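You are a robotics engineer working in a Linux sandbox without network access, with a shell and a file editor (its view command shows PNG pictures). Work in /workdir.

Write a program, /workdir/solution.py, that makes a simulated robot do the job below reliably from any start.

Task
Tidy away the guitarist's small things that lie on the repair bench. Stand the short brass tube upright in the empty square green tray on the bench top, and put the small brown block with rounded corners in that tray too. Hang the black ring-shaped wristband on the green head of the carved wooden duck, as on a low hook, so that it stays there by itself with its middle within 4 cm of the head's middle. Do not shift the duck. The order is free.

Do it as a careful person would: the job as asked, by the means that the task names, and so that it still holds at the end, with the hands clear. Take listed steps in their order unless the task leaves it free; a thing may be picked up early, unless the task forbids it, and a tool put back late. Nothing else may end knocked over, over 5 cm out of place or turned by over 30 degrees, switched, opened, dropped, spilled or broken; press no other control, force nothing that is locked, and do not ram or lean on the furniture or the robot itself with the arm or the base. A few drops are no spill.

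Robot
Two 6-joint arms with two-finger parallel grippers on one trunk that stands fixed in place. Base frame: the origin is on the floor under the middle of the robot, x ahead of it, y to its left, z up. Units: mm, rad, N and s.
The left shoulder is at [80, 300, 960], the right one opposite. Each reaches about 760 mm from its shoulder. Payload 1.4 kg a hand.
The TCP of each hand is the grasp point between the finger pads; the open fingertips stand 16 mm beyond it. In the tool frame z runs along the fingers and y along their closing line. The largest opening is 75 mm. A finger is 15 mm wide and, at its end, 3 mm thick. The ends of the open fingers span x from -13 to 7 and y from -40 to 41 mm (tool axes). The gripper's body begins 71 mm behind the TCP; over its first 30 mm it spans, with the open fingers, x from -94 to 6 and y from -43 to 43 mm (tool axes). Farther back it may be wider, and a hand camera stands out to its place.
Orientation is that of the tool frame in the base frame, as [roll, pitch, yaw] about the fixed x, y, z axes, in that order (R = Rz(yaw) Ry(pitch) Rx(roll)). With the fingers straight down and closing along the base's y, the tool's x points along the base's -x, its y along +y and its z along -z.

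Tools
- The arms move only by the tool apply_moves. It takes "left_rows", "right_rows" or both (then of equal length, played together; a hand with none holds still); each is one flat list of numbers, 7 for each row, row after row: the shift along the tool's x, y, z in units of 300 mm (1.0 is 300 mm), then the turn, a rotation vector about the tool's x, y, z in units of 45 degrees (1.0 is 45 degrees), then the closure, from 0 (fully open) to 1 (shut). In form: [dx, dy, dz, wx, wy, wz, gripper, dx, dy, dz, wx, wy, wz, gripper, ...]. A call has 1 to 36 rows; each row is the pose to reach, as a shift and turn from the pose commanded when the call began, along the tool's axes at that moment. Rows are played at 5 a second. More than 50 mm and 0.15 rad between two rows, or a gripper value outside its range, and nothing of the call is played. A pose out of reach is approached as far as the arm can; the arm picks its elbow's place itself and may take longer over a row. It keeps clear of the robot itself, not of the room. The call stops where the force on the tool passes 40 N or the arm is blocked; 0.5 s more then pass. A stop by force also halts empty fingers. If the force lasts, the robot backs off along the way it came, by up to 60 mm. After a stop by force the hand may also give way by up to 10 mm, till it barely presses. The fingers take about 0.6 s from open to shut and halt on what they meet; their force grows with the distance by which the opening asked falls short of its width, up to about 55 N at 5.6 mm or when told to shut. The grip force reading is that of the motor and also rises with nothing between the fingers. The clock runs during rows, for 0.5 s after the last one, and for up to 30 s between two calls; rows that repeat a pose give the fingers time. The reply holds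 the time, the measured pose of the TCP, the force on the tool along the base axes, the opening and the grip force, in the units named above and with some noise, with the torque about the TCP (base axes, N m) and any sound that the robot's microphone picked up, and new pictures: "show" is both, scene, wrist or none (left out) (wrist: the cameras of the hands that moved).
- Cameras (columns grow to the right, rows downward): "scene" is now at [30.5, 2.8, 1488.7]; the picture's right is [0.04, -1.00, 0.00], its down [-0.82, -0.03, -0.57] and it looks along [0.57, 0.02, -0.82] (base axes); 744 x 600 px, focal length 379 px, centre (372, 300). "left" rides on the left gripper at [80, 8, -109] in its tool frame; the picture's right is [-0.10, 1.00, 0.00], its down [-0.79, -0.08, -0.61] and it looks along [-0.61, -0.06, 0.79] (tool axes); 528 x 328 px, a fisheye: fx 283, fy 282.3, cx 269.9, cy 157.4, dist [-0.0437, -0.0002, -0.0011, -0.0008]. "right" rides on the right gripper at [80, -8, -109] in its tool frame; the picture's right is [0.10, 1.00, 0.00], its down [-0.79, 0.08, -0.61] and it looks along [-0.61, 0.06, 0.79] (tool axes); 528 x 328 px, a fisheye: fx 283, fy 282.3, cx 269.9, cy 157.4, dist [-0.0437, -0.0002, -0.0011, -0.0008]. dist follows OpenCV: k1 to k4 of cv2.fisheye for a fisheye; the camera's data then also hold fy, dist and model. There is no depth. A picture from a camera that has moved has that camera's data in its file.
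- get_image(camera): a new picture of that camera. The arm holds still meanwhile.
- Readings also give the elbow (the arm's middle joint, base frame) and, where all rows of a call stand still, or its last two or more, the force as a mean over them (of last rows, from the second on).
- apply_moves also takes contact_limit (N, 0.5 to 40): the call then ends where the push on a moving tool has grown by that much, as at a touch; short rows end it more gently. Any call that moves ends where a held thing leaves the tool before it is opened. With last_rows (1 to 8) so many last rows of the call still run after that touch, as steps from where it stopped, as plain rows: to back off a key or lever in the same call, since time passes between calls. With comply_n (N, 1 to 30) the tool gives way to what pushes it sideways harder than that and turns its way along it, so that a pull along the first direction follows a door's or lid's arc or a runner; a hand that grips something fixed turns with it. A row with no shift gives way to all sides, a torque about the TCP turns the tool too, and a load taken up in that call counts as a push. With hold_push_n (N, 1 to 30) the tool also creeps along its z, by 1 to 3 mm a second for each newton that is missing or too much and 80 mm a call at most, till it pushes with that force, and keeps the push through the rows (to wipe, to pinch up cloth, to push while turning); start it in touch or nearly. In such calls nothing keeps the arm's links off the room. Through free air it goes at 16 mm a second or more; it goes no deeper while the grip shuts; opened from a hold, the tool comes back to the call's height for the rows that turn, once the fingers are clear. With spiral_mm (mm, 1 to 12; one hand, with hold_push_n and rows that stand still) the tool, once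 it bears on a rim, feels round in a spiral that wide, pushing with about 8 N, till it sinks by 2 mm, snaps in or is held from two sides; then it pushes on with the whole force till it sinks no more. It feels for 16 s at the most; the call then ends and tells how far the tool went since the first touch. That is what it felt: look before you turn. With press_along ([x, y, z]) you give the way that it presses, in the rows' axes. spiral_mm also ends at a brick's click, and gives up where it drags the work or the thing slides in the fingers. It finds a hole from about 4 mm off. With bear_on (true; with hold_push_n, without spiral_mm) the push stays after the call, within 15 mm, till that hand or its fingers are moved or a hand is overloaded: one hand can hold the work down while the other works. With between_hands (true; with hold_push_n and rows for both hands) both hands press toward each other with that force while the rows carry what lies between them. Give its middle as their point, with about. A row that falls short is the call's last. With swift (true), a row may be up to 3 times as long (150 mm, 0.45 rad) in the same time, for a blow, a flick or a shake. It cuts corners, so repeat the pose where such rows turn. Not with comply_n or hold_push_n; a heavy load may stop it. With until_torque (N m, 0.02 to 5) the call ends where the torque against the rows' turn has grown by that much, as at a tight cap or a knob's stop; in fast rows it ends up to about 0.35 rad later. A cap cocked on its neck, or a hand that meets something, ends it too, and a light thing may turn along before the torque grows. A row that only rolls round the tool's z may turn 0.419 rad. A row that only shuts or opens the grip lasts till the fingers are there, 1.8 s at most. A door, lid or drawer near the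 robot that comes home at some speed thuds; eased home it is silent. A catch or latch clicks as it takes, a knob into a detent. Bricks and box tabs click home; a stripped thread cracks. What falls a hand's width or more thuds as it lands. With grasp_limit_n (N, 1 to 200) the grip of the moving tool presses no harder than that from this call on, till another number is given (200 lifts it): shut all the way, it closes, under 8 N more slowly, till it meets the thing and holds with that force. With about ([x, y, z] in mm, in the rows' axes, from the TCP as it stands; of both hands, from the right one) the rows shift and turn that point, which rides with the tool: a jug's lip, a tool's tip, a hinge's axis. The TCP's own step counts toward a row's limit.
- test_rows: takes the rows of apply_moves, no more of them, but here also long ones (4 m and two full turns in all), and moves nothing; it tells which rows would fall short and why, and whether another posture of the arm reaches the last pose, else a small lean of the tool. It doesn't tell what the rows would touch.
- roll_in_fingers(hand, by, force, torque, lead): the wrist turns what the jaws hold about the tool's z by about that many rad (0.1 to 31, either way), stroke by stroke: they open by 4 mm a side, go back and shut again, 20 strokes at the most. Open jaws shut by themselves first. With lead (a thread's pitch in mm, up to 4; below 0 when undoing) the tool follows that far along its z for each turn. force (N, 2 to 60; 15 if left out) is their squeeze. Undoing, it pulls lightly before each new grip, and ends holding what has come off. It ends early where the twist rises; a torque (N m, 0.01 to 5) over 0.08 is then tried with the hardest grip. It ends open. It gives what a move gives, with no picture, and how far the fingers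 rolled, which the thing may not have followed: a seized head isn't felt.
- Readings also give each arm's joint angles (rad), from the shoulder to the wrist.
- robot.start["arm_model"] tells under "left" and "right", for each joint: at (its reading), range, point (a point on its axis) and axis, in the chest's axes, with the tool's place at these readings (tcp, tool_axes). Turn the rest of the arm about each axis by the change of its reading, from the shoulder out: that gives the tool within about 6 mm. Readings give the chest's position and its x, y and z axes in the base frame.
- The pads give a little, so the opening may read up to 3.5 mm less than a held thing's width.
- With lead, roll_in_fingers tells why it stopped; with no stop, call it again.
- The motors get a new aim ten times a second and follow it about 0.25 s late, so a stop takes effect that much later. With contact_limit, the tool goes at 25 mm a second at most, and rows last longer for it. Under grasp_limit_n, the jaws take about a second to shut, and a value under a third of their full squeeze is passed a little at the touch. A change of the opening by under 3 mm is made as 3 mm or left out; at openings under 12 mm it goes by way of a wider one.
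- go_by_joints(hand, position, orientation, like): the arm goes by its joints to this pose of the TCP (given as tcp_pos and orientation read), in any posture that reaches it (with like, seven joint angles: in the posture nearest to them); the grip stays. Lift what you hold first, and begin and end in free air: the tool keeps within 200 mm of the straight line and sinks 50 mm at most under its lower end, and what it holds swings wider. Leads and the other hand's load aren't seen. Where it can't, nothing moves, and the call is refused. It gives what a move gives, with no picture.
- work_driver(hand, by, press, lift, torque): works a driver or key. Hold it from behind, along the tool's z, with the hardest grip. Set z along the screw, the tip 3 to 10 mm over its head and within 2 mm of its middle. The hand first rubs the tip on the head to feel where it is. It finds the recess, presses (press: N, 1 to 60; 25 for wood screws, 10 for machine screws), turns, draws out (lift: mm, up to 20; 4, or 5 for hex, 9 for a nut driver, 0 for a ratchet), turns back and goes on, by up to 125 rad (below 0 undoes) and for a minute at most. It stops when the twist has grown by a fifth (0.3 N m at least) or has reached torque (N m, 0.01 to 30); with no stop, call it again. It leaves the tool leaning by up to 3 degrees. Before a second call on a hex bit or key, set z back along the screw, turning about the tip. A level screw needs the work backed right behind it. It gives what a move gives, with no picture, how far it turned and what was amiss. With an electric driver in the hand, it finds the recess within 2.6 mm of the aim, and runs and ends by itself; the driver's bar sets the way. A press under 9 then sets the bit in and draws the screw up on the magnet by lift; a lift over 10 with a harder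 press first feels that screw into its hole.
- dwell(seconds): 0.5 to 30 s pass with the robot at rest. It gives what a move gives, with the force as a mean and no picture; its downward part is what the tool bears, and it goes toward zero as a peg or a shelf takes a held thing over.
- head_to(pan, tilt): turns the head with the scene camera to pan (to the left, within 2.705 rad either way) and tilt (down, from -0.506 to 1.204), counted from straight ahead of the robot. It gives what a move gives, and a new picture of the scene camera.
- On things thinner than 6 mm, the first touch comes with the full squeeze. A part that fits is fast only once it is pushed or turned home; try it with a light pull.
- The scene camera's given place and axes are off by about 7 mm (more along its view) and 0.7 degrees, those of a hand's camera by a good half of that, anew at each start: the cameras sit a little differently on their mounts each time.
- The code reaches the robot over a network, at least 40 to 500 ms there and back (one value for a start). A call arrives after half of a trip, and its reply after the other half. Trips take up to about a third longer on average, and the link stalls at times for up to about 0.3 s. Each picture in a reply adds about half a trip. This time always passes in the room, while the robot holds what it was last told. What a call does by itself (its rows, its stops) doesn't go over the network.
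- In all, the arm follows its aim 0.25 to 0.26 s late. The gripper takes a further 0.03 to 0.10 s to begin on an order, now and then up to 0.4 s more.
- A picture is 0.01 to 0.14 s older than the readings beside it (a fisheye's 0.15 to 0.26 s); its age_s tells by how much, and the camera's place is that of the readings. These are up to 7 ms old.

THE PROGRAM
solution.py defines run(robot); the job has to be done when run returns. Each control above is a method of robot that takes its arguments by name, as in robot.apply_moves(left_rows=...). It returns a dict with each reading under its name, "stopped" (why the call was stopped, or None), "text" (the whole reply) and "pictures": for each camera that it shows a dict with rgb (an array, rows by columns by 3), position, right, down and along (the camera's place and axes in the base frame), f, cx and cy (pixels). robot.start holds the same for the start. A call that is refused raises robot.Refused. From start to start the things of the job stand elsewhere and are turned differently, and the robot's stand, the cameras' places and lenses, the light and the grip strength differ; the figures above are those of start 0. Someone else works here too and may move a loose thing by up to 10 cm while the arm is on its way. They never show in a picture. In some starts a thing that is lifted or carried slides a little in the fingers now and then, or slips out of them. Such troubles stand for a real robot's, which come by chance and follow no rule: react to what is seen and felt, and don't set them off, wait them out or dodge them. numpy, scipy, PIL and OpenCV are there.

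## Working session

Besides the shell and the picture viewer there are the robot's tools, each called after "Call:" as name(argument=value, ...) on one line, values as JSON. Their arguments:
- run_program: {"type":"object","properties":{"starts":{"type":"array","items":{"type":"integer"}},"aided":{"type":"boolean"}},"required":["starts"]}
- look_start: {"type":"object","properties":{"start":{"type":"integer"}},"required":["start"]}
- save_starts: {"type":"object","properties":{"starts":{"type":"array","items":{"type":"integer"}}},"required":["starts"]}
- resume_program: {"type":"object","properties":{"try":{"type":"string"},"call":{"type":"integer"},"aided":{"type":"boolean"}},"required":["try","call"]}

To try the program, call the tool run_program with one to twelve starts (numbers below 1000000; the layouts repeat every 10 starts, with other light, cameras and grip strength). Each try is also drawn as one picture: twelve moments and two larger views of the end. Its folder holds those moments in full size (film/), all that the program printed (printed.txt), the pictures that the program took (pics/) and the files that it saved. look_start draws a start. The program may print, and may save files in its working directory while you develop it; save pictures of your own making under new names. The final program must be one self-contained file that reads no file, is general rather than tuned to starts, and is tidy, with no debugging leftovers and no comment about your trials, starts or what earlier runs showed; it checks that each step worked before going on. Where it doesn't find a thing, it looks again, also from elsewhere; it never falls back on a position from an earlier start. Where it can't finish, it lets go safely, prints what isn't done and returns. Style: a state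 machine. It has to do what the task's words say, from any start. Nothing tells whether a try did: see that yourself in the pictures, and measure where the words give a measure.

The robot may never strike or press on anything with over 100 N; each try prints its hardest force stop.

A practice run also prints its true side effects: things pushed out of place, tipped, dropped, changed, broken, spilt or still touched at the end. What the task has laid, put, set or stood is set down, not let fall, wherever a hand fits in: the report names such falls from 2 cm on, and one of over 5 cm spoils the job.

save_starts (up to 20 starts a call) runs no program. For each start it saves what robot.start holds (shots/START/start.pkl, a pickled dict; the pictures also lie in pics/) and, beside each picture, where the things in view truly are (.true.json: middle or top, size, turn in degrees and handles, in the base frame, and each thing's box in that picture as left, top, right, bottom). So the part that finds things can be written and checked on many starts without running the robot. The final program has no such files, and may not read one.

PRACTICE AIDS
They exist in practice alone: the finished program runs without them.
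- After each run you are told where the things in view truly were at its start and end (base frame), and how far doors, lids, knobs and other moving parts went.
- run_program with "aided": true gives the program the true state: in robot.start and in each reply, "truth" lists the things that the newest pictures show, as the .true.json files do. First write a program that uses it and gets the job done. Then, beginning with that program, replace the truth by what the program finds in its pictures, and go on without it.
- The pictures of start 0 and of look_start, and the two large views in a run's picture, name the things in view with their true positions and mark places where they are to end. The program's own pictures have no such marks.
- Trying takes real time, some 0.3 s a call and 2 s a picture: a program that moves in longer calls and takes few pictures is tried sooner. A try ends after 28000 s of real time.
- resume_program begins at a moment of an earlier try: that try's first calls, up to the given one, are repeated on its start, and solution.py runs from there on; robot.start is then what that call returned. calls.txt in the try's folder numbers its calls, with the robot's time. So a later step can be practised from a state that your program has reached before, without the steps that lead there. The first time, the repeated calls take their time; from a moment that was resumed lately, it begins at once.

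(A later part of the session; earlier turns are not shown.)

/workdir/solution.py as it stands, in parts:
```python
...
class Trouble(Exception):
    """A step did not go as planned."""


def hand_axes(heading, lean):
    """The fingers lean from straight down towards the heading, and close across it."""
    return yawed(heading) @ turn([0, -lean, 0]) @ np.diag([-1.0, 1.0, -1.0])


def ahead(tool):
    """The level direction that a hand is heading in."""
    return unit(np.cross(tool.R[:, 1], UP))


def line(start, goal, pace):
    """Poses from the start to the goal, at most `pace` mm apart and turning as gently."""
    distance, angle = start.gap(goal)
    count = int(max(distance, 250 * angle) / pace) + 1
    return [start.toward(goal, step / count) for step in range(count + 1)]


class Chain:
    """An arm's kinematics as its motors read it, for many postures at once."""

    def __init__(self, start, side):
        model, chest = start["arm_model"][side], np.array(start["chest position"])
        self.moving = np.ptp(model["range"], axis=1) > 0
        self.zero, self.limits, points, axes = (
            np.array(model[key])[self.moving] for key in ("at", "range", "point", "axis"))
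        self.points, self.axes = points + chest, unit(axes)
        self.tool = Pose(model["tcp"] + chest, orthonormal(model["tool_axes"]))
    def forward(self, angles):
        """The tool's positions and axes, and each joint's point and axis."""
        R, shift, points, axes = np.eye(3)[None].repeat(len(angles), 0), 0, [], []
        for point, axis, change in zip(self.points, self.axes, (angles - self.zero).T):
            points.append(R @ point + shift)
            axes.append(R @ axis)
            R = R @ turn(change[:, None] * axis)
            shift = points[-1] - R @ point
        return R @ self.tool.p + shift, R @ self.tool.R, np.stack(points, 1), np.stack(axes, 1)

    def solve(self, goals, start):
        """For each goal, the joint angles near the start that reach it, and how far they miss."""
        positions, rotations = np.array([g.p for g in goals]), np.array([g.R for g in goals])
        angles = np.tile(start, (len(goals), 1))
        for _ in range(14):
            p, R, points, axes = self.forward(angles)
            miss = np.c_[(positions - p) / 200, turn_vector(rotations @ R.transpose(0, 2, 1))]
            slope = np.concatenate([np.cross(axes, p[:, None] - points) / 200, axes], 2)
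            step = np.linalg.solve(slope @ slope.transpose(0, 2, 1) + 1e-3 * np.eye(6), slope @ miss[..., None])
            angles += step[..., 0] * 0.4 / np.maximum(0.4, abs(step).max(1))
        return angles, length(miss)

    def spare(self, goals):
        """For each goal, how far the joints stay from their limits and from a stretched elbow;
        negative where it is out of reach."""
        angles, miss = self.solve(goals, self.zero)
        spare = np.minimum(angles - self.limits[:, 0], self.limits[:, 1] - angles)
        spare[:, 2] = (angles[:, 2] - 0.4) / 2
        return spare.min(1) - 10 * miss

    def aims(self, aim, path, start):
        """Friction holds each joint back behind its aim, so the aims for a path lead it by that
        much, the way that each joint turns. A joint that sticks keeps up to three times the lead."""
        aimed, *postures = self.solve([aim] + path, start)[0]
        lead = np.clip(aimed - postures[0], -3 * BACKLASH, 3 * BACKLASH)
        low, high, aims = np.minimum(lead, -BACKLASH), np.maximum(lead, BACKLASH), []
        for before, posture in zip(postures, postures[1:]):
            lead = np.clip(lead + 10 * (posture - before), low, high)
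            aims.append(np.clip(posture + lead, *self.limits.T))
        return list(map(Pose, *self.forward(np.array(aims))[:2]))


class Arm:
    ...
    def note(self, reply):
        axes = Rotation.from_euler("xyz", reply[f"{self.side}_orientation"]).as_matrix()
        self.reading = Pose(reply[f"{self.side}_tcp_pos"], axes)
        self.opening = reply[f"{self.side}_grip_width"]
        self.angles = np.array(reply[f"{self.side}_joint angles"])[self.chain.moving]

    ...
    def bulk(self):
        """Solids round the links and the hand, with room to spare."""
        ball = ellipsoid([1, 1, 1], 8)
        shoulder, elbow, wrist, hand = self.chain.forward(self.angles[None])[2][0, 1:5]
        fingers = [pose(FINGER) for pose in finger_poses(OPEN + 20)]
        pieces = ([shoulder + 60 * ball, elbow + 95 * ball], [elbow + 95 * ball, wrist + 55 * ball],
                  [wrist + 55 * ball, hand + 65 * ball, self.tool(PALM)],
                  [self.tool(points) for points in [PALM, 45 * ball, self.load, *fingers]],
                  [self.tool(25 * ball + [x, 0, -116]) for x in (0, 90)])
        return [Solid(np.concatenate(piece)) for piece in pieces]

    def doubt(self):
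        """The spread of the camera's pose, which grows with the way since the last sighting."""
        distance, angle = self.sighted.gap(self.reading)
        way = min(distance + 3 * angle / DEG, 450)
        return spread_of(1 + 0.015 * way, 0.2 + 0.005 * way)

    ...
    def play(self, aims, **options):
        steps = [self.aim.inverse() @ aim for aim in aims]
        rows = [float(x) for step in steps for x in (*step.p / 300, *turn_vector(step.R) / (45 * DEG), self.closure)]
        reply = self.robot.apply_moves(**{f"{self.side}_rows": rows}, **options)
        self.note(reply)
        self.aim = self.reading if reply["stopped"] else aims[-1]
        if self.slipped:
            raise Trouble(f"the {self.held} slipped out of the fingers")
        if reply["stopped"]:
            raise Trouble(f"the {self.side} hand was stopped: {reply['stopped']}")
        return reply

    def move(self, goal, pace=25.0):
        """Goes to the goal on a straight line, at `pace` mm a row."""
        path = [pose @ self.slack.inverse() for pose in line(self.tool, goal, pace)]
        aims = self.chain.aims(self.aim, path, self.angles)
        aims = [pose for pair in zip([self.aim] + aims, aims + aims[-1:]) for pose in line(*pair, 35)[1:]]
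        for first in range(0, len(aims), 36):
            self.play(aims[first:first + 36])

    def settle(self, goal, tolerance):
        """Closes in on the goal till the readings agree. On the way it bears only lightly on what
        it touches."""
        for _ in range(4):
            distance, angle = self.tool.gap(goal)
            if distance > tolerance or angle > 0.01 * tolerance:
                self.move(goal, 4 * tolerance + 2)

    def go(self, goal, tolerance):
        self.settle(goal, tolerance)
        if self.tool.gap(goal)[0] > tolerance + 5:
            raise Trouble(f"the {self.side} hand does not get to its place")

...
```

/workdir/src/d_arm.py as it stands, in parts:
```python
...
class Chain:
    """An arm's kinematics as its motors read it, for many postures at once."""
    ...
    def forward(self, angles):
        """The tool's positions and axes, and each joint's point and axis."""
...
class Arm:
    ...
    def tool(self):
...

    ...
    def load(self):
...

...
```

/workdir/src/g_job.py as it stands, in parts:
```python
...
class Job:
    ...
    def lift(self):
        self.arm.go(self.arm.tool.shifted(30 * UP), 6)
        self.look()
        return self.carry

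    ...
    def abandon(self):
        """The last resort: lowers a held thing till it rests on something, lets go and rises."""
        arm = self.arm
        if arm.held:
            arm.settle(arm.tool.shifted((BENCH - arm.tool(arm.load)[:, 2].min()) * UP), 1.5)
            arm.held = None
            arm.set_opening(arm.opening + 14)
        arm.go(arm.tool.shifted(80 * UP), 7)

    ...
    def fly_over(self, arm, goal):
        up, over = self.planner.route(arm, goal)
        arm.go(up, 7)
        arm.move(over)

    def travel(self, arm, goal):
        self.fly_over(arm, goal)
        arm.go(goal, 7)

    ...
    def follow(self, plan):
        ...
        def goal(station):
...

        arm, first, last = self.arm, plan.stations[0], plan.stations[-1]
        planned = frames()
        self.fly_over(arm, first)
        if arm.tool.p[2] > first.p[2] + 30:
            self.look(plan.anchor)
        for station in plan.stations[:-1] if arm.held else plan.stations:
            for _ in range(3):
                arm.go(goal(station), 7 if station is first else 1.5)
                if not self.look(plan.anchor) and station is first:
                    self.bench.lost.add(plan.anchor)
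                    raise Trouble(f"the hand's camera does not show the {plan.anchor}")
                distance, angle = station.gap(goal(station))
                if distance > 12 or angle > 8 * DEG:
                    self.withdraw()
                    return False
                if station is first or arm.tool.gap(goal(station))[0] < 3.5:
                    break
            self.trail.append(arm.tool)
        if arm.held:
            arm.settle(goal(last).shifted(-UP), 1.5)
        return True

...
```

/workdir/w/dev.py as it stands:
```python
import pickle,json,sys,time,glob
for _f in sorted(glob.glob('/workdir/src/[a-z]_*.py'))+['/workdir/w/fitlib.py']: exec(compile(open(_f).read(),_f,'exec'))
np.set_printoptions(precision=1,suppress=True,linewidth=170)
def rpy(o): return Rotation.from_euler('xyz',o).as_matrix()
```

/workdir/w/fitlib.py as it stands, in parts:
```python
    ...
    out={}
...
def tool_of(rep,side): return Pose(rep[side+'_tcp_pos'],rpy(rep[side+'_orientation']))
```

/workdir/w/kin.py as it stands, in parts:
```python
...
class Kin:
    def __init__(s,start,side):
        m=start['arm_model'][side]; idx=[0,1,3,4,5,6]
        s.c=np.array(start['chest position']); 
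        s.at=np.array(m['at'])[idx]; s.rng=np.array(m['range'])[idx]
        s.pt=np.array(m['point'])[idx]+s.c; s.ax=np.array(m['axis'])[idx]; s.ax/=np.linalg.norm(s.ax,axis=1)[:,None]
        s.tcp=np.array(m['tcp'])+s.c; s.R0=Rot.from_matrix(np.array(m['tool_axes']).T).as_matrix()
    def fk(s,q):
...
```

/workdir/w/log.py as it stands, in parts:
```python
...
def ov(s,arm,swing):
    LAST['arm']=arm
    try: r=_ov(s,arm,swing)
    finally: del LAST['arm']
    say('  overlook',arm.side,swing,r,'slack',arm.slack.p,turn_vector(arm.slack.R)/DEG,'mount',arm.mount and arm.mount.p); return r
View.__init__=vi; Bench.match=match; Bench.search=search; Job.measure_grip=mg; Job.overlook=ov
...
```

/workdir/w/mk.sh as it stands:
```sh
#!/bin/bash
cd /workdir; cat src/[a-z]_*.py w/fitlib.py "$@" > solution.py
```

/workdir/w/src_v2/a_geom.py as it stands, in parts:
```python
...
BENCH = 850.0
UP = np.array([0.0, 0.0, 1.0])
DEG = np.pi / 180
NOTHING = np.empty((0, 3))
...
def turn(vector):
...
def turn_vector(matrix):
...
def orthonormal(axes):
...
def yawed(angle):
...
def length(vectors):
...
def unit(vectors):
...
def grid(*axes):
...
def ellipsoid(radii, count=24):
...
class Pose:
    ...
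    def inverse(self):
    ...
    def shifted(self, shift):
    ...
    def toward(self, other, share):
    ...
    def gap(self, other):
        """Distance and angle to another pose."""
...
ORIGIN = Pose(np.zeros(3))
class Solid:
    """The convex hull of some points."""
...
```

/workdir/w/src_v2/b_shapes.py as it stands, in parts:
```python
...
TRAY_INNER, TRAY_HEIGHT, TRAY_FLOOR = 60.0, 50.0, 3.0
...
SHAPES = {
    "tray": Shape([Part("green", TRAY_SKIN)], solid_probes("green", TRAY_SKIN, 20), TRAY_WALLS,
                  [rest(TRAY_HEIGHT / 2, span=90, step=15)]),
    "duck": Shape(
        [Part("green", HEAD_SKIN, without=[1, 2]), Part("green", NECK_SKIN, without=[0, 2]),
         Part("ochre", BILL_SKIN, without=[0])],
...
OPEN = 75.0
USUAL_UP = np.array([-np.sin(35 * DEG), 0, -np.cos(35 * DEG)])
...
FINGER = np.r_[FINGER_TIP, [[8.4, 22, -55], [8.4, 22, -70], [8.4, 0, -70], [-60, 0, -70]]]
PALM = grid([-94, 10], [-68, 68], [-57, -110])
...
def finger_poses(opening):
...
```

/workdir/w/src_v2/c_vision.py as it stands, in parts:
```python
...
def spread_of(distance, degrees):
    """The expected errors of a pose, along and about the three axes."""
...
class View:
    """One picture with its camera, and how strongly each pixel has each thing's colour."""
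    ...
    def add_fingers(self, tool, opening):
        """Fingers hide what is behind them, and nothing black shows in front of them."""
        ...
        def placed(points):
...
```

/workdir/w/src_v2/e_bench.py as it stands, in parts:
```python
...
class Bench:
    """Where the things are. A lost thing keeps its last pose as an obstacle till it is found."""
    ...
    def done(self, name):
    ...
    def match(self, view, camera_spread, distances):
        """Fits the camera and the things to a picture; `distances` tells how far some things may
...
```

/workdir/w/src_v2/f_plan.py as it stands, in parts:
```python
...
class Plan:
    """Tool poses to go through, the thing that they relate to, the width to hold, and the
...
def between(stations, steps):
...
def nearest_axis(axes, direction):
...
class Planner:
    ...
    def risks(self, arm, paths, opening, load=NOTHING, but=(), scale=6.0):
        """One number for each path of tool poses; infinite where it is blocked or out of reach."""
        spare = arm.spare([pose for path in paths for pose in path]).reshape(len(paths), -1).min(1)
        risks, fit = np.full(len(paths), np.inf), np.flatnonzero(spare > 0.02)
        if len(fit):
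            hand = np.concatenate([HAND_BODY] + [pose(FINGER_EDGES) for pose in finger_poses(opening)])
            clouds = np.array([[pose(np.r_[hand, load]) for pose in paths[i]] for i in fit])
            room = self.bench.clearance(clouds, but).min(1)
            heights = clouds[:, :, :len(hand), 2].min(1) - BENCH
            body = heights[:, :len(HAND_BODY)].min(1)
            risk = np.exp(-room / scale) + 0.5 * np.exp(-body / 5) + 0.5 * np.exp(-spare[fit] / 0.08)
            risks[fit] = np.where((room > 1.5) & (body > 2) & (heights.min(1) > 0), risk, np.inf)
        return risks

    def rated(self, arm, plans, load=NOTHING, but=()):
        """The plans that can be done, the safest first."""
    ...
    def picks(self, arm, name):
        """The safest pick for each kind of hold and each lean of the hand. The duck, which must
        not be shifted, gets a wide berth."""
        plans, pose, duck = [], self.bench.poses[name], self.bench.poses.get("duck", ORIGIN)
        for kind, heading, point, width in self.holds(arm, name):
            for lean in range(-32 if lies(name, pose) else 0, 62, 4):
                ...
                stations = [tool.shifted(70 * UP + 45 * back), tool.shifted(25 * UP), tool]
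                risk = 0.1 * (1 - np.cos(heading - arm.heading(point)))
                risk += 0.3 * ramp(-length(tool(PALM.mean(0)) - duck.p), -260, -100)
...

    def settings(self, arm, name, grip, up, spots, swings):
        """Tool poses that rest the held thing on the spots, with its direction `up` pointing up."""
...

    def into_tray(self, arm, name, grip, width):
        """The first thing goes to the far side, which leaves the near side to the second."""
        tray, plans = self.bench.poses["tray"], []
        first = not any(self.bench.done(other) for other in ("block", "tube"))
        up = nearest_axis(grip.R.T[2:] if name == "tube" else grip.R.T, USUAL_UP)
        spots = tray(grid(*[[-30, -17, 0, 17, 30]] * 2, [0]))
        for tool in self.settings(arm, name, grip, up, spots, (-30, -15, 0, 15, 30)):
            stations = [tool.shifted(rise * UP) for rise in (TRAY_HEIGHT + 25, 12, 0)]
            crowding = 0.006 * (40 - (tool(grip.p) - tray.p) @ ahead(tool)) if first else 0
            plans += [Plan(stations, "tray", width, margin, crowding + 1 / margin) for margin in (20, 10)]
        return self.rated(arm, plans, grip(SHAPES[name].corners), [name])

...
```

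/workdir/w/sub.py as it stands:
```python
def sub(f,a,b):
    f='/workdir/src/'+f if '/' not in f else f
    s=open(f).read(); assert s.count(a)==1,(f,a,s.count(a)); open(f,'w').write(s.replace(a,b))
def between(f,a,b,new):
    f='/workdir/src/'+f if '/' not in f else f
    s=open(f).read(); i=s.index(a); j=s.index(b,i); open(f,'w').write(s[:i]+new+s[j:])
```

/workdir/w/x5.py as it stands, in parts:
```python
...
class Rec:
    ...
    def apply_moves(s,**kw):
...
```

Call:
run_program(starts=[30,32,33], aided=true)

```text
start 30: the program ran to its end; ended at 102 s after 53 calls; force stops 0; side effects: none; picture: runs/018_start30/film.png
truly, at the start (base frame, mm): brass slide middle [654.0, -57.0, 880.0], turned -162.0 degrees; green tested tray top [620.0, -270.0, 853.0], turned 0.0 degrees; felt waxing block middle [452.0, -204.0, 865.0], turned 136.0 degrees; wristband middle [580.0, -40.0, 857.0], turned 0.0 degrees; carved duck middle [563.0, 150.0, 918.0], turned 0.0 degrees; green tested tray middle [620.0, -270.0, 875.0], turned 0.0 degrees; red instrument lead plug middle [710.0, 298.0, 857.0], turned 0.0 degrees; guitar lead far plug middle [555.0, 578.0, 857.0], turned -1.0 degrees; rechargeable battery middle [734.0, -236.0, 859.0], turned 99.0 degrees; fuzz pedal foot button middle [748.0, -350.0, 897.0], slid to -0.0 (shut 0.0, open 3.0); red instrument lead far plug middle [750.0, 288.0, 857.0], turned 0.0 degrees; rechargeable battery middle [734.0, -188.0, 859.0], turned 94.0 degrees; nine volt battery middle [734.0, -140.0, 859.0], turned 89.0 degrees; red instrument lead middle [730.0, 124.0, 854.0]; blue instrument lead plug middle [785.0, 298.0, 857.0], turned 0.0 degrees; fuzz pedal middle [790.0, -350.0, 870.0],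 turned -90.0 degrees
truly, at the end (base frame, mm): brass slide middle [654.0, -57.0, 880.0], turned -162.0 degrees; green tested tray top [620.0, -270.0, 853.0], turned 0.0 degrees; felt waxing block middle [452.0, -204.0, 865.0], turned 136.0 degrees; wristband middle [580.0, -40.0, 857.0], turned 0.0 degrees; carved duck middle [563.0, 150.0, 918.0], turned 0.0 degrees; guitar lead far plug middle [555.0, 578.0, 857.0], turned -1.0 degrees; green tested tray middle [620.0, -270.0, 875.0], turned 0.0 degrees
truly, parts that move: fuzz pedal foot button slides from 0 (shut) to 3 (open) mm: -0 at the start, -0 to -0 on the way, -0 at the end; fuzz pedal fuzz knob turns from 0 (shut) to 270 (open) degrees: 135 at the start, 135 to 135 on the way, 135 at the end; battery tester test button slides from 0 (shut) to 3 (open) mm: -0 at the start, -0 to -0 on the way, -0 at the end; fuzz pedal level knob turns from 0 (shut) to 270 (open) degrees: 135 at the start, 135 to 135 on the way, 135 at the end

start 32: the program ran to its end; ended at 92 s after 52 calls; force stops 0; side effects: none; picture: runs/018_start32/film.png
truly, at the start (base frame, mm): brass slide middle [654.0, -26.0, 880.0], turned -165.0 degrees; green tested tray top [620.0, -220.0, 853.0], turned 0.0 degrees; felt waxing block middle [444.0, -71.0, 865.0], turned 57.0 degrees; wristband middle [580.0, 10.0, 857.0], turned 0.0 degrees; carved duck middle [563.0, 200.0, 918.0], turned 0.0 degrees; green tested tray middle [620.0, -220.0, 875.0], turned 0.0 degrees; red instrument lead plug middle [710.0, 348.0, 857.0], turned 0.0 degrees; fuzz pedal foot button middle [748.0, -300.0, 897.0], slid to -0.0 (shut 0.0, open 3.0); red instrument lead far plug middle [750.0, 338.0, 857.0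], turned 0.0 degrees; rechargeable battery middle [734.0, -186.0, 859.0], turned 99.0 degrees; red instrument lead middle [730.0, 174.0, 854.0]; guitar lead far plug middle [555.0, 628.0, 857.0], turned -1.0 degrees; rechargeable battery middle [734.0, -138.0, 859.0], turned 94.0 degrees; blue instrument lead plug middle [785.0, 348.0, 857.0], turned 0.0 degrees; fuzz pedal middle [790.0, -300.0, 870.0], turned -90.0 degrees; nine volt battery middle [734.0, -90.0, 859.0], turned 89.0 degrees
truly, at the end (base frame, mm): brass slide middle [654.0, -26.0, 880.0], turned -165.0 degrees; green tested tray top [620.0, -220.0, 853.0], turned 0.0 degrees; felt waxing block middle [444.0, -71.0, 865.0], turned 57.0 degrees; wristband middle [580.0, 10.0, 857.0], turned 0.0 degrees; carved duck middle [563.0, 200.0, 918.0], turned 0.0 degrees; green tested tray middle [620.0, -220.0, 875.0], turned 0.0 degrees
truly, parts that move: fuzz pedal foot button slides from 0 (shut) to 3 (open) mm: -0 at the start, -0 to -0 on the way, -0 at the end; battery tester test button slides from 0 (shut) to 3 (open) mm: -0 at the start, -0 to -0 on the way, -0 at the end; fuzz pedal fuzz knob turns from 0 (shut) to 270 (open) degrees: 135 at the start, 135 to 135 on the way, 135 at the end; fuzz pedal level knob turns from 0 (shut) to 270 (open) degrees: 135 at the start, 135 to 135 on the way, 135 at the end

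start 33: the program ran to its end; ended at 100 s after 59 calls; force stops 0; side effects: none; picture: runs/018_start33/film.png
truly, at the start (base frame, mm): brass slide middle [645.0, -65.0, 880.0], turned -163.0 degrees; green tested tray top [620.0, -170.0, 853.0], turned 0.0 degrees; felt waxing block middle [447.0, -112.0, 865.0], turned -3.0 degrees; wristband middle [580.0, 60.0, 857.0], turned 0.0 degrees; carved duck middle [563.0, 250.0, 918.0], turned 0.0 degrees; green tested tray middle [620.0, -170.0, 875.0], turned 0.0 degrees; fuzz pedal foot button middle [748.0, -250.0, 897.0], slid to -0.0 (shut 0.0, open 3.0); rechargeable battery middle [734.0, -136.0, 859.0], turned 99.0 degrees; fuzz pedal middle [790.0, -250.0, 870.0], turned -90.0 degrees; rechargeable battery middle [734.0, -88.0, 859.0], turned 94.0 degrees; fuzz pedal level knob middle [802.0, -276.0, 899.0], turned to 135.0 degrees (shut 0.0, open 270.0); fuzz pedal fuzz knob middle [802.0, -224.0, 899.0], turned to 135.0 degrees (shut 0.0, open 270.0); red instrument lead plug middle [710.0, 398.0, 857.0], turned 0.0 degrees; nine volt battery middle [734.0, -40.0, 859.0], turned 89.0 degrees; red instrument lead middle [730.0, 224.0, 854.0]; label roll middle [760.0, -540.0, 868.0], turned 0.0 degrees
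truly, at the end (base frame, mm): brass slide middle [645.0, -65.0, 880.0], turned -163.0 degrees; green tested tray top [620.0, -170.0, 853.0], turned 0.0 degrees; felt waxing block middle [447.0, -112.0, 865.0], turned -3.0 degrees; wristband middle [580.0, 60.0, 857.0], turned 0.0 degrees; carved duck middle [563.0, 250.0, 918.0], turned 0.0 degrees; green tested tray middle [620.0, -170.0, 875.0], turned 0.0 degrees; red instrument lead plug middle [710.0, 398.0, 857.0], turned 0.0 degrees
truly, parts that move: fuzz pedal foot button slides from 0 (shut) to 3 (open) mm: -0 at the start, -0 to -0 on the way, -0 at the end; fuzz pedal level knob turns from 0 (shut) to 270 (open) degrees: 135 at the start, 135 to 135 on the way, 135 at the end; fuzz pedal fuzz knob turns from 0 (shut) to 270 (open) degrees: 135 at the start, 135 to 135 on the way, 135 at the end; battery tester test button slides from 0 (shut) to 3 (open) mm: -0 at the start, -0 to -0 on the way, -0 at the end
the right hand does not get to its place
```

```bash
cd /workdir && cat > w/s1.py <<'E'
exec(open('w/dev.py').read())
OUT=[]
for st in (30,32,33):
    start,poses,out=pickle.load(open(f'runs/018_start{st}/out.pkl','rb'))
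    for side,h,lean,mount,slack,rep in out:
        b=Bench(); b.poses={n:Pose(*p) for n,p in poses.items()}; b.lost=set(); mount=Pose(*mount); slack=Pose(*slack); M=tool_of(rep,side); tool=M@slack
        res=[]
        for aim in (0,1):
            v=View(rep['pictures'][side],tool@mount); v.add_fingers(tool,75); t0=time.time()
            if aim: v.aim(b.placed())
            cam,m=b.match(v,spread_of(8,2.5),{}); cam,m=(setattr(v,'camera',cam),b.match(v,spread_of(5,1),{}))[1]
            res.append((sum(x.quality*x.visible for x in m.values()),cam,m))
        q,cam,m=max(res,key=lambda x:x[0]); S=M.inverse()@cam@mount.inverse(); d=slack.inverse()@S
        print(st,side[0],h,lean,f'{res[0][0]:.2f} {res[1][0]:.2f} {time.time()-t0:.1f}s','d',d.p,turn_vector(d.R)/DEG,' '.join(f'{n}:{x.quality:.2f}/{x.visible:.1f}' for n,x in m.items() if x.visible>.15))
        OUT.append((st,side,h,lean,q,np.array(rep[side+'_joint angles']),(M.p,M.R),(S.p,S.R),start))
pickle.dump(OUT,open('w/slacks.pkl','wb'))
E
python3 w/s1.py
```

```text
30 r 25 28 2.62 2.62 0.5s d [0.9 4.2 3.7] [-0.5  0.2 -0.2] tray:0.83/0.5 duck:0.53/1.0 band:0.90/1.0 tube:0.78/1.0
30 r 40 44 2.40 2.40 0.5s d [6.9 1.8 4.2] [-2.4  0.3  0.8] tray:0.79/0.3 duck:0.55/1.0 band:0.86/1.0 tube:0.78/1.0
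30 r 0 36 2.79 2.79 0.5s d [-4.3  4.4 10.1] [ 0.7 -1.4 -1.3] tray:0.90/1.0 duck:0.44/0.4 band:0.90/1.0 tube:0.82/1.0
30 r 70 36 2.39 2.39 0.5s d [12.5  7.5 -6.2] [-3.8 -0.7  2.1] tray:0.82/0.3 duck:0.57/0.8 band:0.90/1.0 tube:0.81/1.0
30 r 85 44 2.44 2.44 0.5s d [ 13.6   8.9 -11.2] [-5.1 -1.5  2.3] duck:0.68/1.0 band:0.89/1.0 tube:0.80/1.0
30 r 40 36 2.35 2.35 0.5s d [ 6.  -0.2  2.7] [-2.1  0.4  0.5] tray:0.74/0.3 duck:0.64/0.9 band:0.90/1.0 tube:0.81/0.8
30 r -20 36 3.22 3.23 0.5s d [-9.8  6.7 11.7] [ 1.1 -3.3 -2.1] tray:0.85/1.0 band:0.89/1.0 block:0.90/0.7 tube:0.79/1.0
30 r 20 48 2.15 2.14 0.5s d [2.4 3.2 9.2] [-1.1  0.3  0. ] tray:0.72/0.4 duck:0.60/0.6 band:0.85/1.0 tube:0.63/1.0
30 l 40 44 2.65 2.65 0.5s d [0.  4.9 4.6] [-0.4  0.5  0.1] tray:0.90/1.0 block:0.88/1.0 tube:0.80/1.0
30 l 70 36 3.56 3.55 0.5s d [-3.3  6.2  3.8] [ 0.2  0.5 -0.2] tray:0.92/1.0 band:0.91/1.0 block:0.90/1.0 tube:0.83/1.0
30 l 40 36 3.20 3.20 0.5s d [-1.9  3.7  4.1] [-0.3  0.5  0.1] tray:0.86/0.9 band:0.89/0.8 block:0.92/1.0 tube:0.79/1.0
30 l 20 48 2.17 2.17 0.5s d [ 2.3 -1.8  5.3] [0.  0.4 0.9] tray:0.87/1.0 block:0.72/0.7 tube:0.79/1.0
32 r 25 28 2.66 2.66 0.5s d [-2.  -0.4  5. ] [-0.5  0.4 -0.4] tray:0.83/0.5 duck:0.61/1.0 band:0.89/1.0 tube:0.78/1.0
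32 r 40 44 2.36 2.36 0.5s d [ 1.2 -5.5 11.6] [-0.5  0.5 -0.3] tray:0.74/0.2 duck:0.54/1.0 band:0.88/1.0 tube:0.78/1.0
32 r 0 36 2.85 2.85 0.5s d [ 2.8 11.5  4.9] [-0.4 -0.4 -0.1] tray:0.90/1.0 duck:0.54/0.5 band:0.90/1.0 tube:0.78/1.0
32 r 70 36 3.02 3.02 0.5s d [  6.4 -16.1   3.5] [-0.   1.1 -0.3] tray:0.81/0.3 duck:0.62/0.6 band:0.90/1.0 block:0.78/1.0 tube:0.83/0.9
32 r 85 44 2.99 2.99 0.5s d [ 11.3 -21.4   3.3] [-0.9  1.2 -0.5] duck:0.60/1.0 band:0.92/1.0 block:0.61/1.0 tube:0.85/1.0
32 r 40 36 2.13 2.13 0.5s d [-0.2 -7.9  6.8] [-0.5  0.8 -0.4] tray:0.69/0.3 duck:0.58/0.8 band:0.89/1.0 tube:0.78/0.7
32 r 20 48 2.33 2.33 0.5s d [ 1.7 -0.6 11. ] [-0.5  0.5 -0.3] tray:0.75/0.4 duck:0.58/0.6 band:0.88/1.0 tube:0.80/1.0
32 l 40 44 2.05 2.05 0.5s d [ 8.7 -3.9  2.6] [ 0.9  0.7 -0.4] tray:0.90/1.0 band:0.62/0.2 block:0.51/0.5 tube:0.80/1.0
32 l 0 36 2.50 2.51 0.5s d [-4.1 -9.3  6.3] [-1.2 -0.7  0.8] tray:0.91/1.0 duck:0.49/0.7 band:0.82/0.6 tube:0.76/1.0
32 l 70 36 3.41 3.41 0.5s d [15.6 -5.4 -8.5] [ 2.1  0.2 -1.5] tray:0.92/1.0 duck:0.61/0.2 band:0.90/1.0 block:0.70/1.0 tube:0.79/1.0
32 l 40 36 2.91 2.91 0.5s d [ 7.1  0.3 -0.2] [ 0.8  0.9 -0.4] tray:0.89/0.9 band:0.86/0.8 block:0.76/0.9 tube:0.79/1.0
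32 l 20 48 1.72 1.72 0.5s d [ 5.9 -5.5  7.3] [-0.1  0.5 -0. ] tray:0.90/1.0 tube:0.79/1.0
33 r 25 28 2.66 2.67 0.5s d [ 4.5 -3.8  3.9] [-0.1  0.6 -1.2] tray:0.83/0.5 duck:0.56/1.0 band:0.89/1.0 tube:0.79/1.0
33 r 40 44 2.40 2.41 0.5s d [7.7 1.4 1.6] [-1.9  0.6  0.1] tray:0.78/0.3 duck:0.55/1.0 band:0.87/1.0 tube:0.79/1.0
33 r 0 36 2.54 2.53 0.5s d [-3.8 -8.7  8.6] [ 2.4 -1.2 -3.2] tray:0.90/1.0 duck:0.42/0.4 band:0.90/1.0 tube:0.80/0.7
33 r 70 36 2.20 2.21 0.5s d [ 5.5 12.6 -6. ] [-4.6 -1.4  2.6] tray:0.82/0.3 duck:0.58/0.8 band:0.88/1.0 tube:0.72/0.9
33 r 85 44 2.09 2.08 0.5s d [  3.7  16.5 -10.4] [-5.1 -3.   4. ] duck:0.62/1.0 band:0.90/1.0 tube:0.72/0.8
33 r 40 36 2.37 2.37 0.5s d [ 6.4 -2.1  1.8] [-1.8  0.7 -0.3] tray:0.77/0.3 duck:0.59/0.8 band:0.88/1.0 tube:0.77/1.0
33 r 20 48 2.39 2.39 0.5s d [ 4.3 -3.3  5.8] [-0.7  0.7 -1.9] tray:0.73/0.4 duck:0.54/0.7 band:0.89/1.0 tube:0.79/1.0
33 l 25 28 2.96 2.96 0.5s d [-1.2 -2.4  0. ] [ 0.   0.2 -0.1] tray:0.91/0.8 band:0.86/0.9 block:0.85/1.0 tube:0.71/0.8
33 l 40 44 2.22 2.23 0.5s d [-3.9 -3.7  1.5] [0.1 0.4 0.3] tray:0.91/0.9 block:0.62/1.0 tube:0.82/1.0
33 l 0 36 2.59 2.59 0.5s d [ 1.8  3.4 -4.1] [ 0.1 -0.1 -0.2] tray:0.92/1.0 duck:0.50/0.7 band:0.85/0.6 tube:0.79/1.0
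33 l 70 36 3.23 3.22 0.5s d [-8.6 -3.9  2.7] [-0.   0.8  0.2] tray:0.90/0.9 band:0.92/1.0 block:0.73/1.0 tube:0.80/1.0
33 l 40 36 2.69 2.69 0.5s d [-3.3 -1.6 -0.8] [-0.2  0.5  0.1] tray:0.90/0.8 band:0.85/0.5 block:0.74/1.0 tube:0.77/1.0
33 l 20 48 1.90 1.92 0.5s d [-1.5 -3.1 -2.9] [0.3 0.1 0.4] tray:0.90/0.9 block:0.77/0.4 tube:0.82/1.0
```

```bash
cd /workdir && cat > w/s2.py <<'E'
exec(open('w/dev.py').read())
from scipy.optimize import least_squares
D=pickle.load(open('w/slacks.pkl','rb'))
def pred(ch,q,x):
    p,R,_,_=ch.forward(np.array([q,q+x[:6]])); A,B=Pose(p[0],R[0]),Pose(p[1],R[1])
    return A.inverse()@B.shifted(x[6:9])@Pose(x[9:12],turn(x[12:15]))
def vec(a,b): d=a.inverse()@b; return np.r_[d.p,turn_vector(d.R)/DEG]
def fit(ch,X,prior):
    f=lambda y:np.r_[np.concatenate([vec(pred(ch,q,y*prior),S)/[2,2,2,.3,.3,.3] for q,S in X]),y]
    return least_squares(f,np.zeros(15)).x*prior
P=lambda j,w,t,r:np.r_[np.array(j)*DEG,w,w,w/3,t,t,t,[r*DEG]*3]
for st in (30,32,33):
  for side in ('right','left'):
    R_=[d for d in D if d[0]==st and d[1]==side]; ch=Chain(R_[0][8],side); X=[(d[5][ch.moving],Pose(*d[7])) for d in R_]
    x=fit(ch,X,P([2]*6,10,3,.5)); r=np.array([vec(pred(ch,q,x),S) for q,S in X])
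    print(st,side[0],'dq',x[:6]/DEG,'W',x[6:9],'T',x[9:12],x[12:]/DEG,'rms',r.std(0))
for name,pr in (('tool',P([1e-3]*6,1e-2,20,5)),('all2',P([2]*6,10,3,.5)),('a',P([.7,.7,.7,2,2,2],8,3,.5)),('b',P([.5,.5,1,3,3,3],8,3,.5)),('c',P([1,1,1,3,3,3],8,3,1))):
  for n in (1,2):
    E=[]
    for st in (30,32,33):
      for side in ('right','left'):
        R_=[d for d in D if d[0]==st and d[1]==side]; ch=Chain(R_[0][8],side); X=[(d[5][ch.moving],Pose(*d[7])) for d in R_]
        use=X[:1]+[X[3]][:n-1]; x=fit(ch,use,pr); res=pred(ch,use[-1][0],x).inverse()@use[-1][1]
        E+=[vec(pred(ch,q,x)@res,S) for q,S in X if not any(q is u[0] for u in use)]
    E=np.array(E); print(name,n,'mm',np.percentile(length(E[:,:3]),[50,90,100]),'deg',np.percentile(length(E[:,3:]),[50,90,100]))
E
python3 w/s2.py
```

```text
30 r dq [ 1.   1.4 -1.2  3.6  1.6  1. ] W [ 21.3 -17.9   2.5] T [ 2.4  0.3 -4.9] [-0.4  0.   0.1] rms [0.6 1.4 1.  0.3 0.2 0.2]
30 l dq [-0.5  0.   0.2  0.6  0.5  2.5] W [  2.9 -14.7   0.6] T [ 0.2 -1.1 -0.9] [-0.3  0.2 -0.1] rms [0.7 1.5 0.7 0.3 0.  0.2]
32 r dq [ 0.4  0.7 -1.1  0.1  0.8  0.8] W [17.5  7.2  1.6] T [ 1.8 -0.1 -2.7] [-0.2  0.2  0.1] rms [0.7 1.5 0.8 0.2 0.2 0.1]
32 l dq [-0.2  0.6 -0.1  2.2  1.1  0.9] W [21.6  6.6  1.9] T [-0.8  0.9 -1. ] [ 0.4  0.2 -0.1] rms [0.5 1.4 0.9 0.2 0.1 0.1]
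33 r dq [ 0.3  1.7 -0.8  5.7 -0.2  3.9] W [ 13.1 -14.    3. ] T [ 1.1  1.7 -4. ] [-0.4 -0.1  0.2] rms [1.  1.1 1.3 0.2 0.1 0.2]
33 l dq [ 0.5 -0.7  0.6 -0.3  0.7 -1.3] W [-8.  -3.4 -0.6] T [ 1.4  0.5 -0.5] [-0.2  0.2  0.1] rms [0.4 1.1 1.  0.1 0.1 0.2]
tool 1 mm [ 7.7 19.3 24.9] deg [0.9 4.3 8.1]
tool 2 mm [13.4 25.9 28.6] deg [1.5 6.1 9.2]
all2 1 mm [ 3.8  7.8 13.2] deg [0.8 1.5 2.2]
all2 2 mm [3.4 4.8 6.2] deg [0.5 0.8 1.1]
a 1 mm [ 3.8  8.2 13.6] deg [0.6 1.2 1.8]
a 2 mm [3.7 5.9 7.1] deg [0.5 0.9 0.9]
b 1 mm [ 3.7  8.1 14.2] deg [0.6 1.1 1.5]
b 2 mm [3.7 5.7 7.5] deg [0.6 0.8 0.9]
c 1 mm [ 3.7  7.3 13.2] deg [0.7 1.4 2.1]
c 2 mm [3.6 5.5 7.1] deg [0.5 0.9 1. ]
```

```bash
cd /workdir && cp -r src w/src_v3 && cat > src/d_arm.py <<'E'


# ---------------------------------------------------------------- arms

BACKLASH = np.array([2.5, 13.5, 6.5, 4.5, 4.0, 4.0]) / 1000
FLAW_SPREAD = np.r_[np.array([0.7, 0.8, 0.9, 3, 2, 2.5]) * DEG, 10, 10, 3, spread_of(2, 0.3)]
FINE, ROUGH = 2.5, 7.0


class Trouble(Exception):
    """A step did not go as planned."""


def hand_axes(heading, lean):
    """The fingers lean from straight down towards the heading, and close across it."""
    return yawed(heading) @ turn([0, -lean, 0]) @ np.diag([-1.0, 1.0, -1.0])


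def ahead(tool):
    """The level direction that a hand is heading in."""
    return unit(np.cross(tool.R[:, 1], UP))


def line(start, goal, pace):
    """Poses from the start to the goal, at most `pace` mm apart and turning as gently."""
    distance, angle = start.gap(goal)
    count = int(max(distance, 250 * angle) / pace) + 1
    return [start.toward(goal, step / count) for step in range(count + 1)]


class Chain:
    """An arm's kinematics as its motors read it, for many postures at once."""

    def __init__(self, start, side):
        model, chest = start["arm_model"][side], np.array(start["chest position"])
        self.moving = np.ptp(model["range"], axis=1) > 0
        self.zero, self.limits, points, axes = (
            np.array(model[key])[self.moving] for key in ("at", "range", "point", "axis"))
        self.points, self.axes = points + chest, unit(axes)
        self.tool = Pose(model["tcp"] + chest, orthonormal(model["tool_axes"]))

    def forward(self, angles):
        """The tool's positions and axes, and each joint's point and axis."""
        R, shift, points, axes = np.eye(3)[None].repeat(len(angles), 0), 0, [], []
        for point, axis, change in zip(self.points, self.axes, (angles - self.zero).T):
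            points.append(R @ point + shift)
            axes.append(R @ axis)
            R = R @ turn(change[:, None] * axis)
            shift = points[-1] - R @ point
        return R @ self.tool.p + shift, R @ self.tool.R, np.stack(points, 1), np.stack(axes, 1)

    def poses(self, postures):
        return list(map(Pose, *self.forward(np.array(postures))[:2]))

    def solve(self, goals, start):
        """For each goal, the joint angles near the start that reach it, and how far they miss."""
        positions, rotations = np.array([g.p for g in goals]), np.array([g.R for g in goals])
        angles = np.tile(start, (len(goals), 1))
        for _ in range(14):
            p, R, points, axes = self.forward(angles)
            miss = np.c_[(positions - p) / 200, turn_vector(rotations @ R.transpose(0, 2, 1))]
            slope = np.concatenate([np.cross(axes, p[:, None] - points) / 200, axes], 2)
            step = np.linalg.solve(slope @ slope.transpose(0, 2, 1) + 1e-3 * np.eye(6), slope @ miss[..., None])
            angles += step[..., 0] * 0.4 / np.maximum(0.4, abs(step).max(1))
        return angles, length(miss)

    def aims(self, aim, postures):
        """Friction holds each joint back behind its aim, so the aims for a path lead it by that
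        much, the way that each joint turns. A joint that sticks keeps up to three times the lead."""
        lead = np.clip(self.solve([aim], postures[0])[0][0] - postures[0], -3 * BACKLASH, 3 * BACKLASH)
        low, high, aims = np.minimum(lead, -BACKLASH), np.maximum(lead, BACKLASH), []
        for before, posture in zip(postures, postures[1:]):
            lead = np.clip(lead + 10 * (posture - before), low, high)
            aims.append(np.clip(posture + lead, *self.limits.T))
        return self.poses(aims)


class Arm:
    """One hand. `aim` is the tool as commanded, `reading` as read, and `tool` as it truly stands.
    `flaws` tell the last two apart: an offset of each joint, a shift of the whole arm, and a pose
    in the tool frame. `mount` is the camera and `grip` the held thing, both in the tool frame."""

    def __init__(self, robot, side):
        self.robot, self.side = robot, side
        self.outward = 1 if side == "left" else -1
        self.chain = Chain(robot.start, side)
        self.flaws, self.covariance = np.zeros(15), np.diag(FLAW_SPREAD ** 2)
        self.closure, self.held, self.grip, self.held_width = 0.0, None, None, 0.0
        self.note(robot.start)
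        self.aim, self.sighted, self.mount = self.reading, self.reading, None

    def note(self, reply):
        axes = Rotation.from_euler("xyz", reply[f"{self.side}_orientation"]).as_matrix()
        self.reading = Pose(reply[f"{self.side}_tcp_pos"], axes)
        self.opening = reply[f"{self.side}_grip_width"]
        angles = np.array(reply[f"{self.side}_joint angles"])[self.chain.moving]
        self.angles = self.chain.solve([self.reading], angles)[0][0]

    @property
    def slack(self):
        return Pose(self.flaws[9:12], turn(self.flaws[12:]))

    @property
    def tool(self):
        return self.chain.poses([self.angles + self.flaws[:6]])[0].shifted(self.flaws[6:9]) @ self.slack

    @property
    def slipped(self):
        return self.held is not None and self.opening < 0.45 * self.held_width

    @property
    def load(self):
        return self.grip(SHAPES[self.held].corners) if self.held else NOTHING

    def heading(self, point):
        x, y, _ = point - self.chain.points[0]
        return np.arctan2(y, x)

    def postures(self, goals, start):
        """The joints' readings with the tool truly at each goal, and how far they miss."""
        unslack = self.slack.inverse()
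        angles, miss = self.chain.solve([goal.shifted(-self.flaws[6:9]) @ unslack for goal in goals], start)
        return angles - self.flaws[:6], miss

    def spare(self, goals):
        """For each goal, how far the joints stay from their limits and from a stretched elbow;
        negative where it is out of reach."""
        angles, miss = self.postures(goals, self.chain.zero)
        spare = np.minimum(angles - self.chain.limits[:, 0], self.chain.limits[:, 1] - angles)
        spare[:, 2] = (angles[:, 2] - 0.4) / 2
        return spare.min(1) - 10 * miss

    def bulk(self):
        """Solids round the links and the hand, with room to spare."""
        ball, tool = ellipsoid([1, 1, 1], 8), self.tool
        shoulder, elbow, wrist, hand = self.chain.forward(self.angles[None])[2][0, 1:5]
        fingers = [pose(FINGER) for pose in finger_poses(OPEN + 20)]
        pieces = ([shoulder + 60 * ball, elbow + 95 * ball], [elbow + 95 * ball, wrist + 55 * ball],
                  [wrist + 55 * ball, hand + 65 * ball, tool(PALM)],
                  [tool(points) for points in [PALM, 45 * ball, self.load, *fingers]],
                  [tool(25 * ball + [x, 0, -116]) for x in (0, 90)])
        return [Solid(np.concatenate(piece)) for piece in pieces]

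    def doubt(self):
        """The spread of the camera's pose, which grows with the way since the last sighting."""
        distance, angle = self.sighted.gap(self.reading)
        way = min(distance + 3 * angle / DEG, 450)
        return spread_of(1 + 0.015 * way, 0.2 + 0.004 * way)

    def sight(self, camera):
        """Shares out among the flaws, as a Kalman filter does, where the camera truly is."""
        seen = camera @ self.mount.inverse()
        p, R, points, axes = (each[0] for each in self.chain.forward(self.angles[None] + self.flaws[:6]))
        slope = np.c_[np.c_[np.cross(axes, p - points), axes].T, np.eye(6, 3), np.kron(np.eye(2), R)]
        self.covariance[9:, 9:] += np.diag((spread_of(1, 0.15) + 0.2 * self.doubt()) ** 2)
        gain = self.covariance @ slope.T @ np.linalg.inv(slope @ self.covariance @ slope.T)
        self.covariance -= gain @ slope @ self.covariance
        for _ in range(3):
            self.flaws += gain @ np.r_[seen.p - self.tool.p, turn_vector(seen.R @ self.tool.R.T)]
        self.sighted = self.reading

    def play(self, aims, **options):
        steps = [self.aim.inverse() @ aim for aim in aims]
        rows = [float(x) for step in steps for x in (*step.p / 300, *turn_vector(step.R) / (45 * DEG), self.closure)]
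        reply = self.robot.apply_moves(**{f"{self.side}_rows": rows}, **options)
        self.note(reply)
        self.aim = self.reading if reply["stopped"] else aims[-1]
        if self.slipped:
            raise Trouble(f"the {self.held} slipped out of the fingers")
        if reply["stopped"]:
            raise Trouble(f"the {self.side} hand was stopped: {reply['stopped']}")
        return reply

    def move(self, goal, pace=25.0):
        """Goes to the goal on a straight line, at `pace` mm a row."""
        aims = self.chain.aims(self.aim, self.postures(line(self.tool, goal, pace), self.angles)[0])
        aims = [pose for pair in zip([self.aim] + aims, aims + aims[-1:]) for pose in line(*pair, 35)[1:]]
        for first in range(0, len(aims), 36):
            self.play(aims[first:first + 36])

    def go(self, goal, tolerance):
        """Closes in on the goal till the readings agree."""
        for _ in range(3):
            distance, angle = self.tool.gap(goal)
            if distance > tolerance or angle > 0.008 * tolerance:
                self.move(goal, 3.5 * tolerance)
        if self.tool.gap(goal)[0] > tolerance + 6:
            raise Trouble(f"the {self.side} hand does not get to its place")

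    def lower(self, goal):
        """Lowers the held thing to rest at the goal. The soft joints bear only lightly on it."""
        for _ in range(3):
            if self.tool.p[2] > goal.p[2] + 1:
                self.move(goal.shifted(-2 * UP), 6)

    def set_opening(self, opening, **options):
        self.closure = float(1 - min(opening, OPEN) / OPEN)
        self.play([self.aim] * 5, **options)

    def pictures(self, show):
        return self.play([self.aim], show=show)["pictures"]
E
cat > /tmp/e.py <<'E'
exec(open('/workdir/w/sub.py').read())
sub('g_job.py','self.arm.go(self.arm.tool.shifted(30 * UP), 6)','self.arm.go(self.arm.tool.shifted(30 * UP), ROUGH)')
sub('g_job.py','arm.settle(arm.tool.shifted((BENCH - arm.tool(arm.load)[:, 2].min()) * UP), 1.5)','arm.lower(arm.tool.shifted((BENCH - arm.tool(arm.load)[:, 2].min()) * UP))')
sub('g_job.py','arm.go(arm.tool.shifted(80 * UP), 7)','arm.go(arm.tool.shifted(80 * UP), ROUGH)')
sub('g_job.py','arm.go(up, 7)','arm.go(up, ROUGH)')
sub('g_job.py','arm.go(goal, 7)','arm.go(goal, ROUGH)')
sub('g_job.py','7 if station is first else 1.5','ROUGH if station is first else FINE')
sub('g_job.py','arm.settle(goal(last).shifted(-UP), 1.5)','arm.lower(goal(last))')
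sub('g_job.py','[0] < 3.5:','[0] < FINE + 1:')
sub('f_plan.py','(room > 1.5)','(room > 3)')
between('f_plan.py','    def into_tray','        return self.rated(arm, plans, grip(SHAPES[name].corners), [name])','''    def into_tray(self, arm, name, grip, width):
        """The first thing leaves room for the second: the block on the far side, the tube in a corner."""
        tray, plans = self.bench.poses["tray"], []
        first = not any(self.bench.done(other) for other in ("block", "tube"))
        up = nearest_axis(grip.R.T[2:] if name == "tube" else grip.R.T, USUAL_UP)
        steps = [-33, -23, 0, 23, 33] if name == "tube" else [-30, -17, 0, 17, 30]
        for tool in self.settings(arm, name, grip, up, tray(grid(steps, steps, [0])), (-30, -15, 0, 15, 30)):
            stations, spoke = [tool.shifted(rise * UP) for rise in (TRAY_HEIGHT + 25, 12, 0)], tool(grip.p) - tray.p
            crowding = 0.02 * (47 - length(spoke[:2])) if name == "tube" else 0.006 * (40 - spoke @ ahead(tool))
            plans += [Plan(stations, "tray", width, margin, first * crowding + 1 / margin) for margin in (20, 10)]
''')
sub('f_plan.py','risk = 0.1 * (1 - np.cos(heading - arm.heading(point)))','risk = 0.2 * (1 - np.cos(heading - arm.heading(point)))')
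sub('/workdir/w/log.py',"'slack',arm.slack.p,turn_vector(arm.slack.R)/DEG","'flaws',arm.flaws[:6]/DEG,arm.flaws[6:9]")
E
python3 /tmp/e.py; python3 w/p1.py; cat > w/s3.py <<'E'
exec(open('w/dev.py').read())
D=pickle.load(open('w/slacks.pkl','rb')); E=[]
class R: pass
for st in (30,32,33):
  for side in ('right','left'):
    R_=[d for d in D if d[0]==st and d[1]==side]; r=R(); r.start=R_[0][8]; a=Arm(r,side); a.mount=ORIGIN
    for k,d in enumerate(R_):
        M=Pose(*d[6]); a.note({side+'_orientation':Rotation.from_matrix(M.R).as_euler('xyz'),side+'_tcp_pos':M.p,side+'_grip_width':0,side+'_joint angles':d[5]}); S=M@Pose(*d[7])
        g=a.tool.gap(S); dd=a.doubt(); a.sight(S)
        if k: E.append((g[0],g[1]/DEG,dd[0],dd[3]/DEG,a.tool.gap(S)[0]))
    print(a.flaws[:6]/DEG,a.flaws[6:12],a.flaws[12:]/DEG)
print(np.percentile(E,[50,90,100],axis=0))
E
python3 w/s3.py
```

```text
0 block r 0.18+0.37 ((1, -1), 36) h-44 o65/45 [17.  0.] t0 4.7s| tube r 0.15+0.41 (0, 48) h22 o55/45 [-33. -23.] t0 1.6s| band l 0.33+0.63 (-1, 40) h-33 o34/13 [ 1. -2.] t10 2.5s| 
1 block NONE | tube r 0.08+0.47 (0, 52) h30 o55/45 [ 33. -23.] t0 3.2s| band l 0.29+0.59 (-1, 40) h-29 o34/13 [ 0. -2.] t12 2.5s| 
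2 block r 0.10+0.41 ((1, 1), 40) h57 o65/45 [17.  0.] t0 4.7s| tube r 0.11+0.48 (0, 52) h25 o55/45 [-23.  23.] t0 1.5s| band l 0.29+0.59 (-1, 40) h-29 o34/13 [ 0. -2.] t12 2.5s| 
3 block r 0.11+0.42 ((1, 1), 40) h-3 o65/55 [17.  0.] t0 5.5s| tube r 0.33+0.41 (0, 48) h7 o39/45 [-33.   0.] t0 1.7s| band l 0.32+0.50 (-1, 44) h-10 o34/13 [-1. -2.] t20 2.5s| 
4 block r 0.13+0.48 ((0, -1), 40) h13 o75/60 [30.  0.] t0 5.5s| tube r 0.10+0.19 (0, 36) h40 o55/45 [-23.   0.] t0 2.4s| band l 0.29+0.59 (-1, 40) h-29 o34/13 [ 0. -2.] t12 2.4s| 
5 block r 0.19+0.33 ((1, -1), 32) h82 o65/55 [17.  0.] t0 5.0s| tube r 0.20+0.25 (0, 24) h22 o55/45 [-33.   0.] t0 4.1s| band l 0.33+0.40 (-1, 44) h-17 o34/13 [-2. -2.] t24 3.1s| 
6 block r 0.14+0.48 ((0, -1), 40) h53 o75/60 [30.  0.] t0 4.3s| tube r 0.09+0.19 (0, 32) h25 o55/45 [-23.   0.] t0 3.0s| band l 0.29+0.59 (-1, 40) h-29 o34/13 [ 0. -2.] t12 2.5s| 
7 block r 0.13+0.33 ((1, 1), 32) h-20 o65/55 [17.  0.] t0 5.4s| tube r 0.16+0.25 (0, 24) h35 o55/45 [-33.   0.] t0 4.0s| band l 0.33+0.40 (-1, 44) h-17 o34/13 [-2. -2.] t24 3.2s| 
8 block r 0.28+0.42 ((1, 1), 40) h7 o65/55 [17.  0.] t0 3.9s| tube r 0.10+0.28 (0, 36) h34 o55/45 [-33.   0.] t0 3.3s| band l 0.32+0.50 (-1, 44) h-10 o34/13 [-1. -2.] t20 2.6s| 
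9 block r 0.10+0.41 ((1, -1), 40) h-5 o65/45 [17.  0.] t0 5.3s| tube r 0.11+0.35 (0, 32) h45 o55/45 [-33. -23.] t0 3.5s| band l 0.29+0.59 (-1, 40) h-29 o34/13 [ 0. -2.] t12 2.7s| 
[ 0.7  0.9 -0.9  4.   1.7  0.7] [ 23.  -13.1   1.3   3.1  -0.   -5.1] [-0.9  0.2  0.1]
[-0.4 -0.2  0.2  0.9  0.5  2.6] [  4.5 -13.5  -0.1   0.7  -4.1   0.4] [0.2 0.1 0.3]
[ 0.4  0.1 -0.6  0.4  0.9  0.7] [19.9 10.2  1.1  3.4 -3.2 -2.4] [-0.4  0.3  0.1]
[-0.1  0.2 -0.   2.6  1.2  0.8] [24.4  6.1  0.4  0.6  0.7 -0.3] [ 0.3  0.2 -0.4]
[ 0.4  1.3 -0.8  6.1 -0.2  3.9] [ 15.4 -13.6   0.1   1.3   2.3  -3.8] [-0.8  0.   0.1]
[ 0.2 -0.6  0.2  0.1  0.7 -1.3] [-8.6 -6.1 -1.2  2.5 -0.7 -0.1] [0.2 0.  0.6]
[[3.  0.4 3.5 0.9 0. ]
 [4.8 0.8 5.3 1.3 0. ]
 [6.4 1.1 5.7 1.5 0. ]]
```

```bash
cd /workdir && w/mk.sh w/log.py && python3 -c "import solution"
```

```text
(no output)
```

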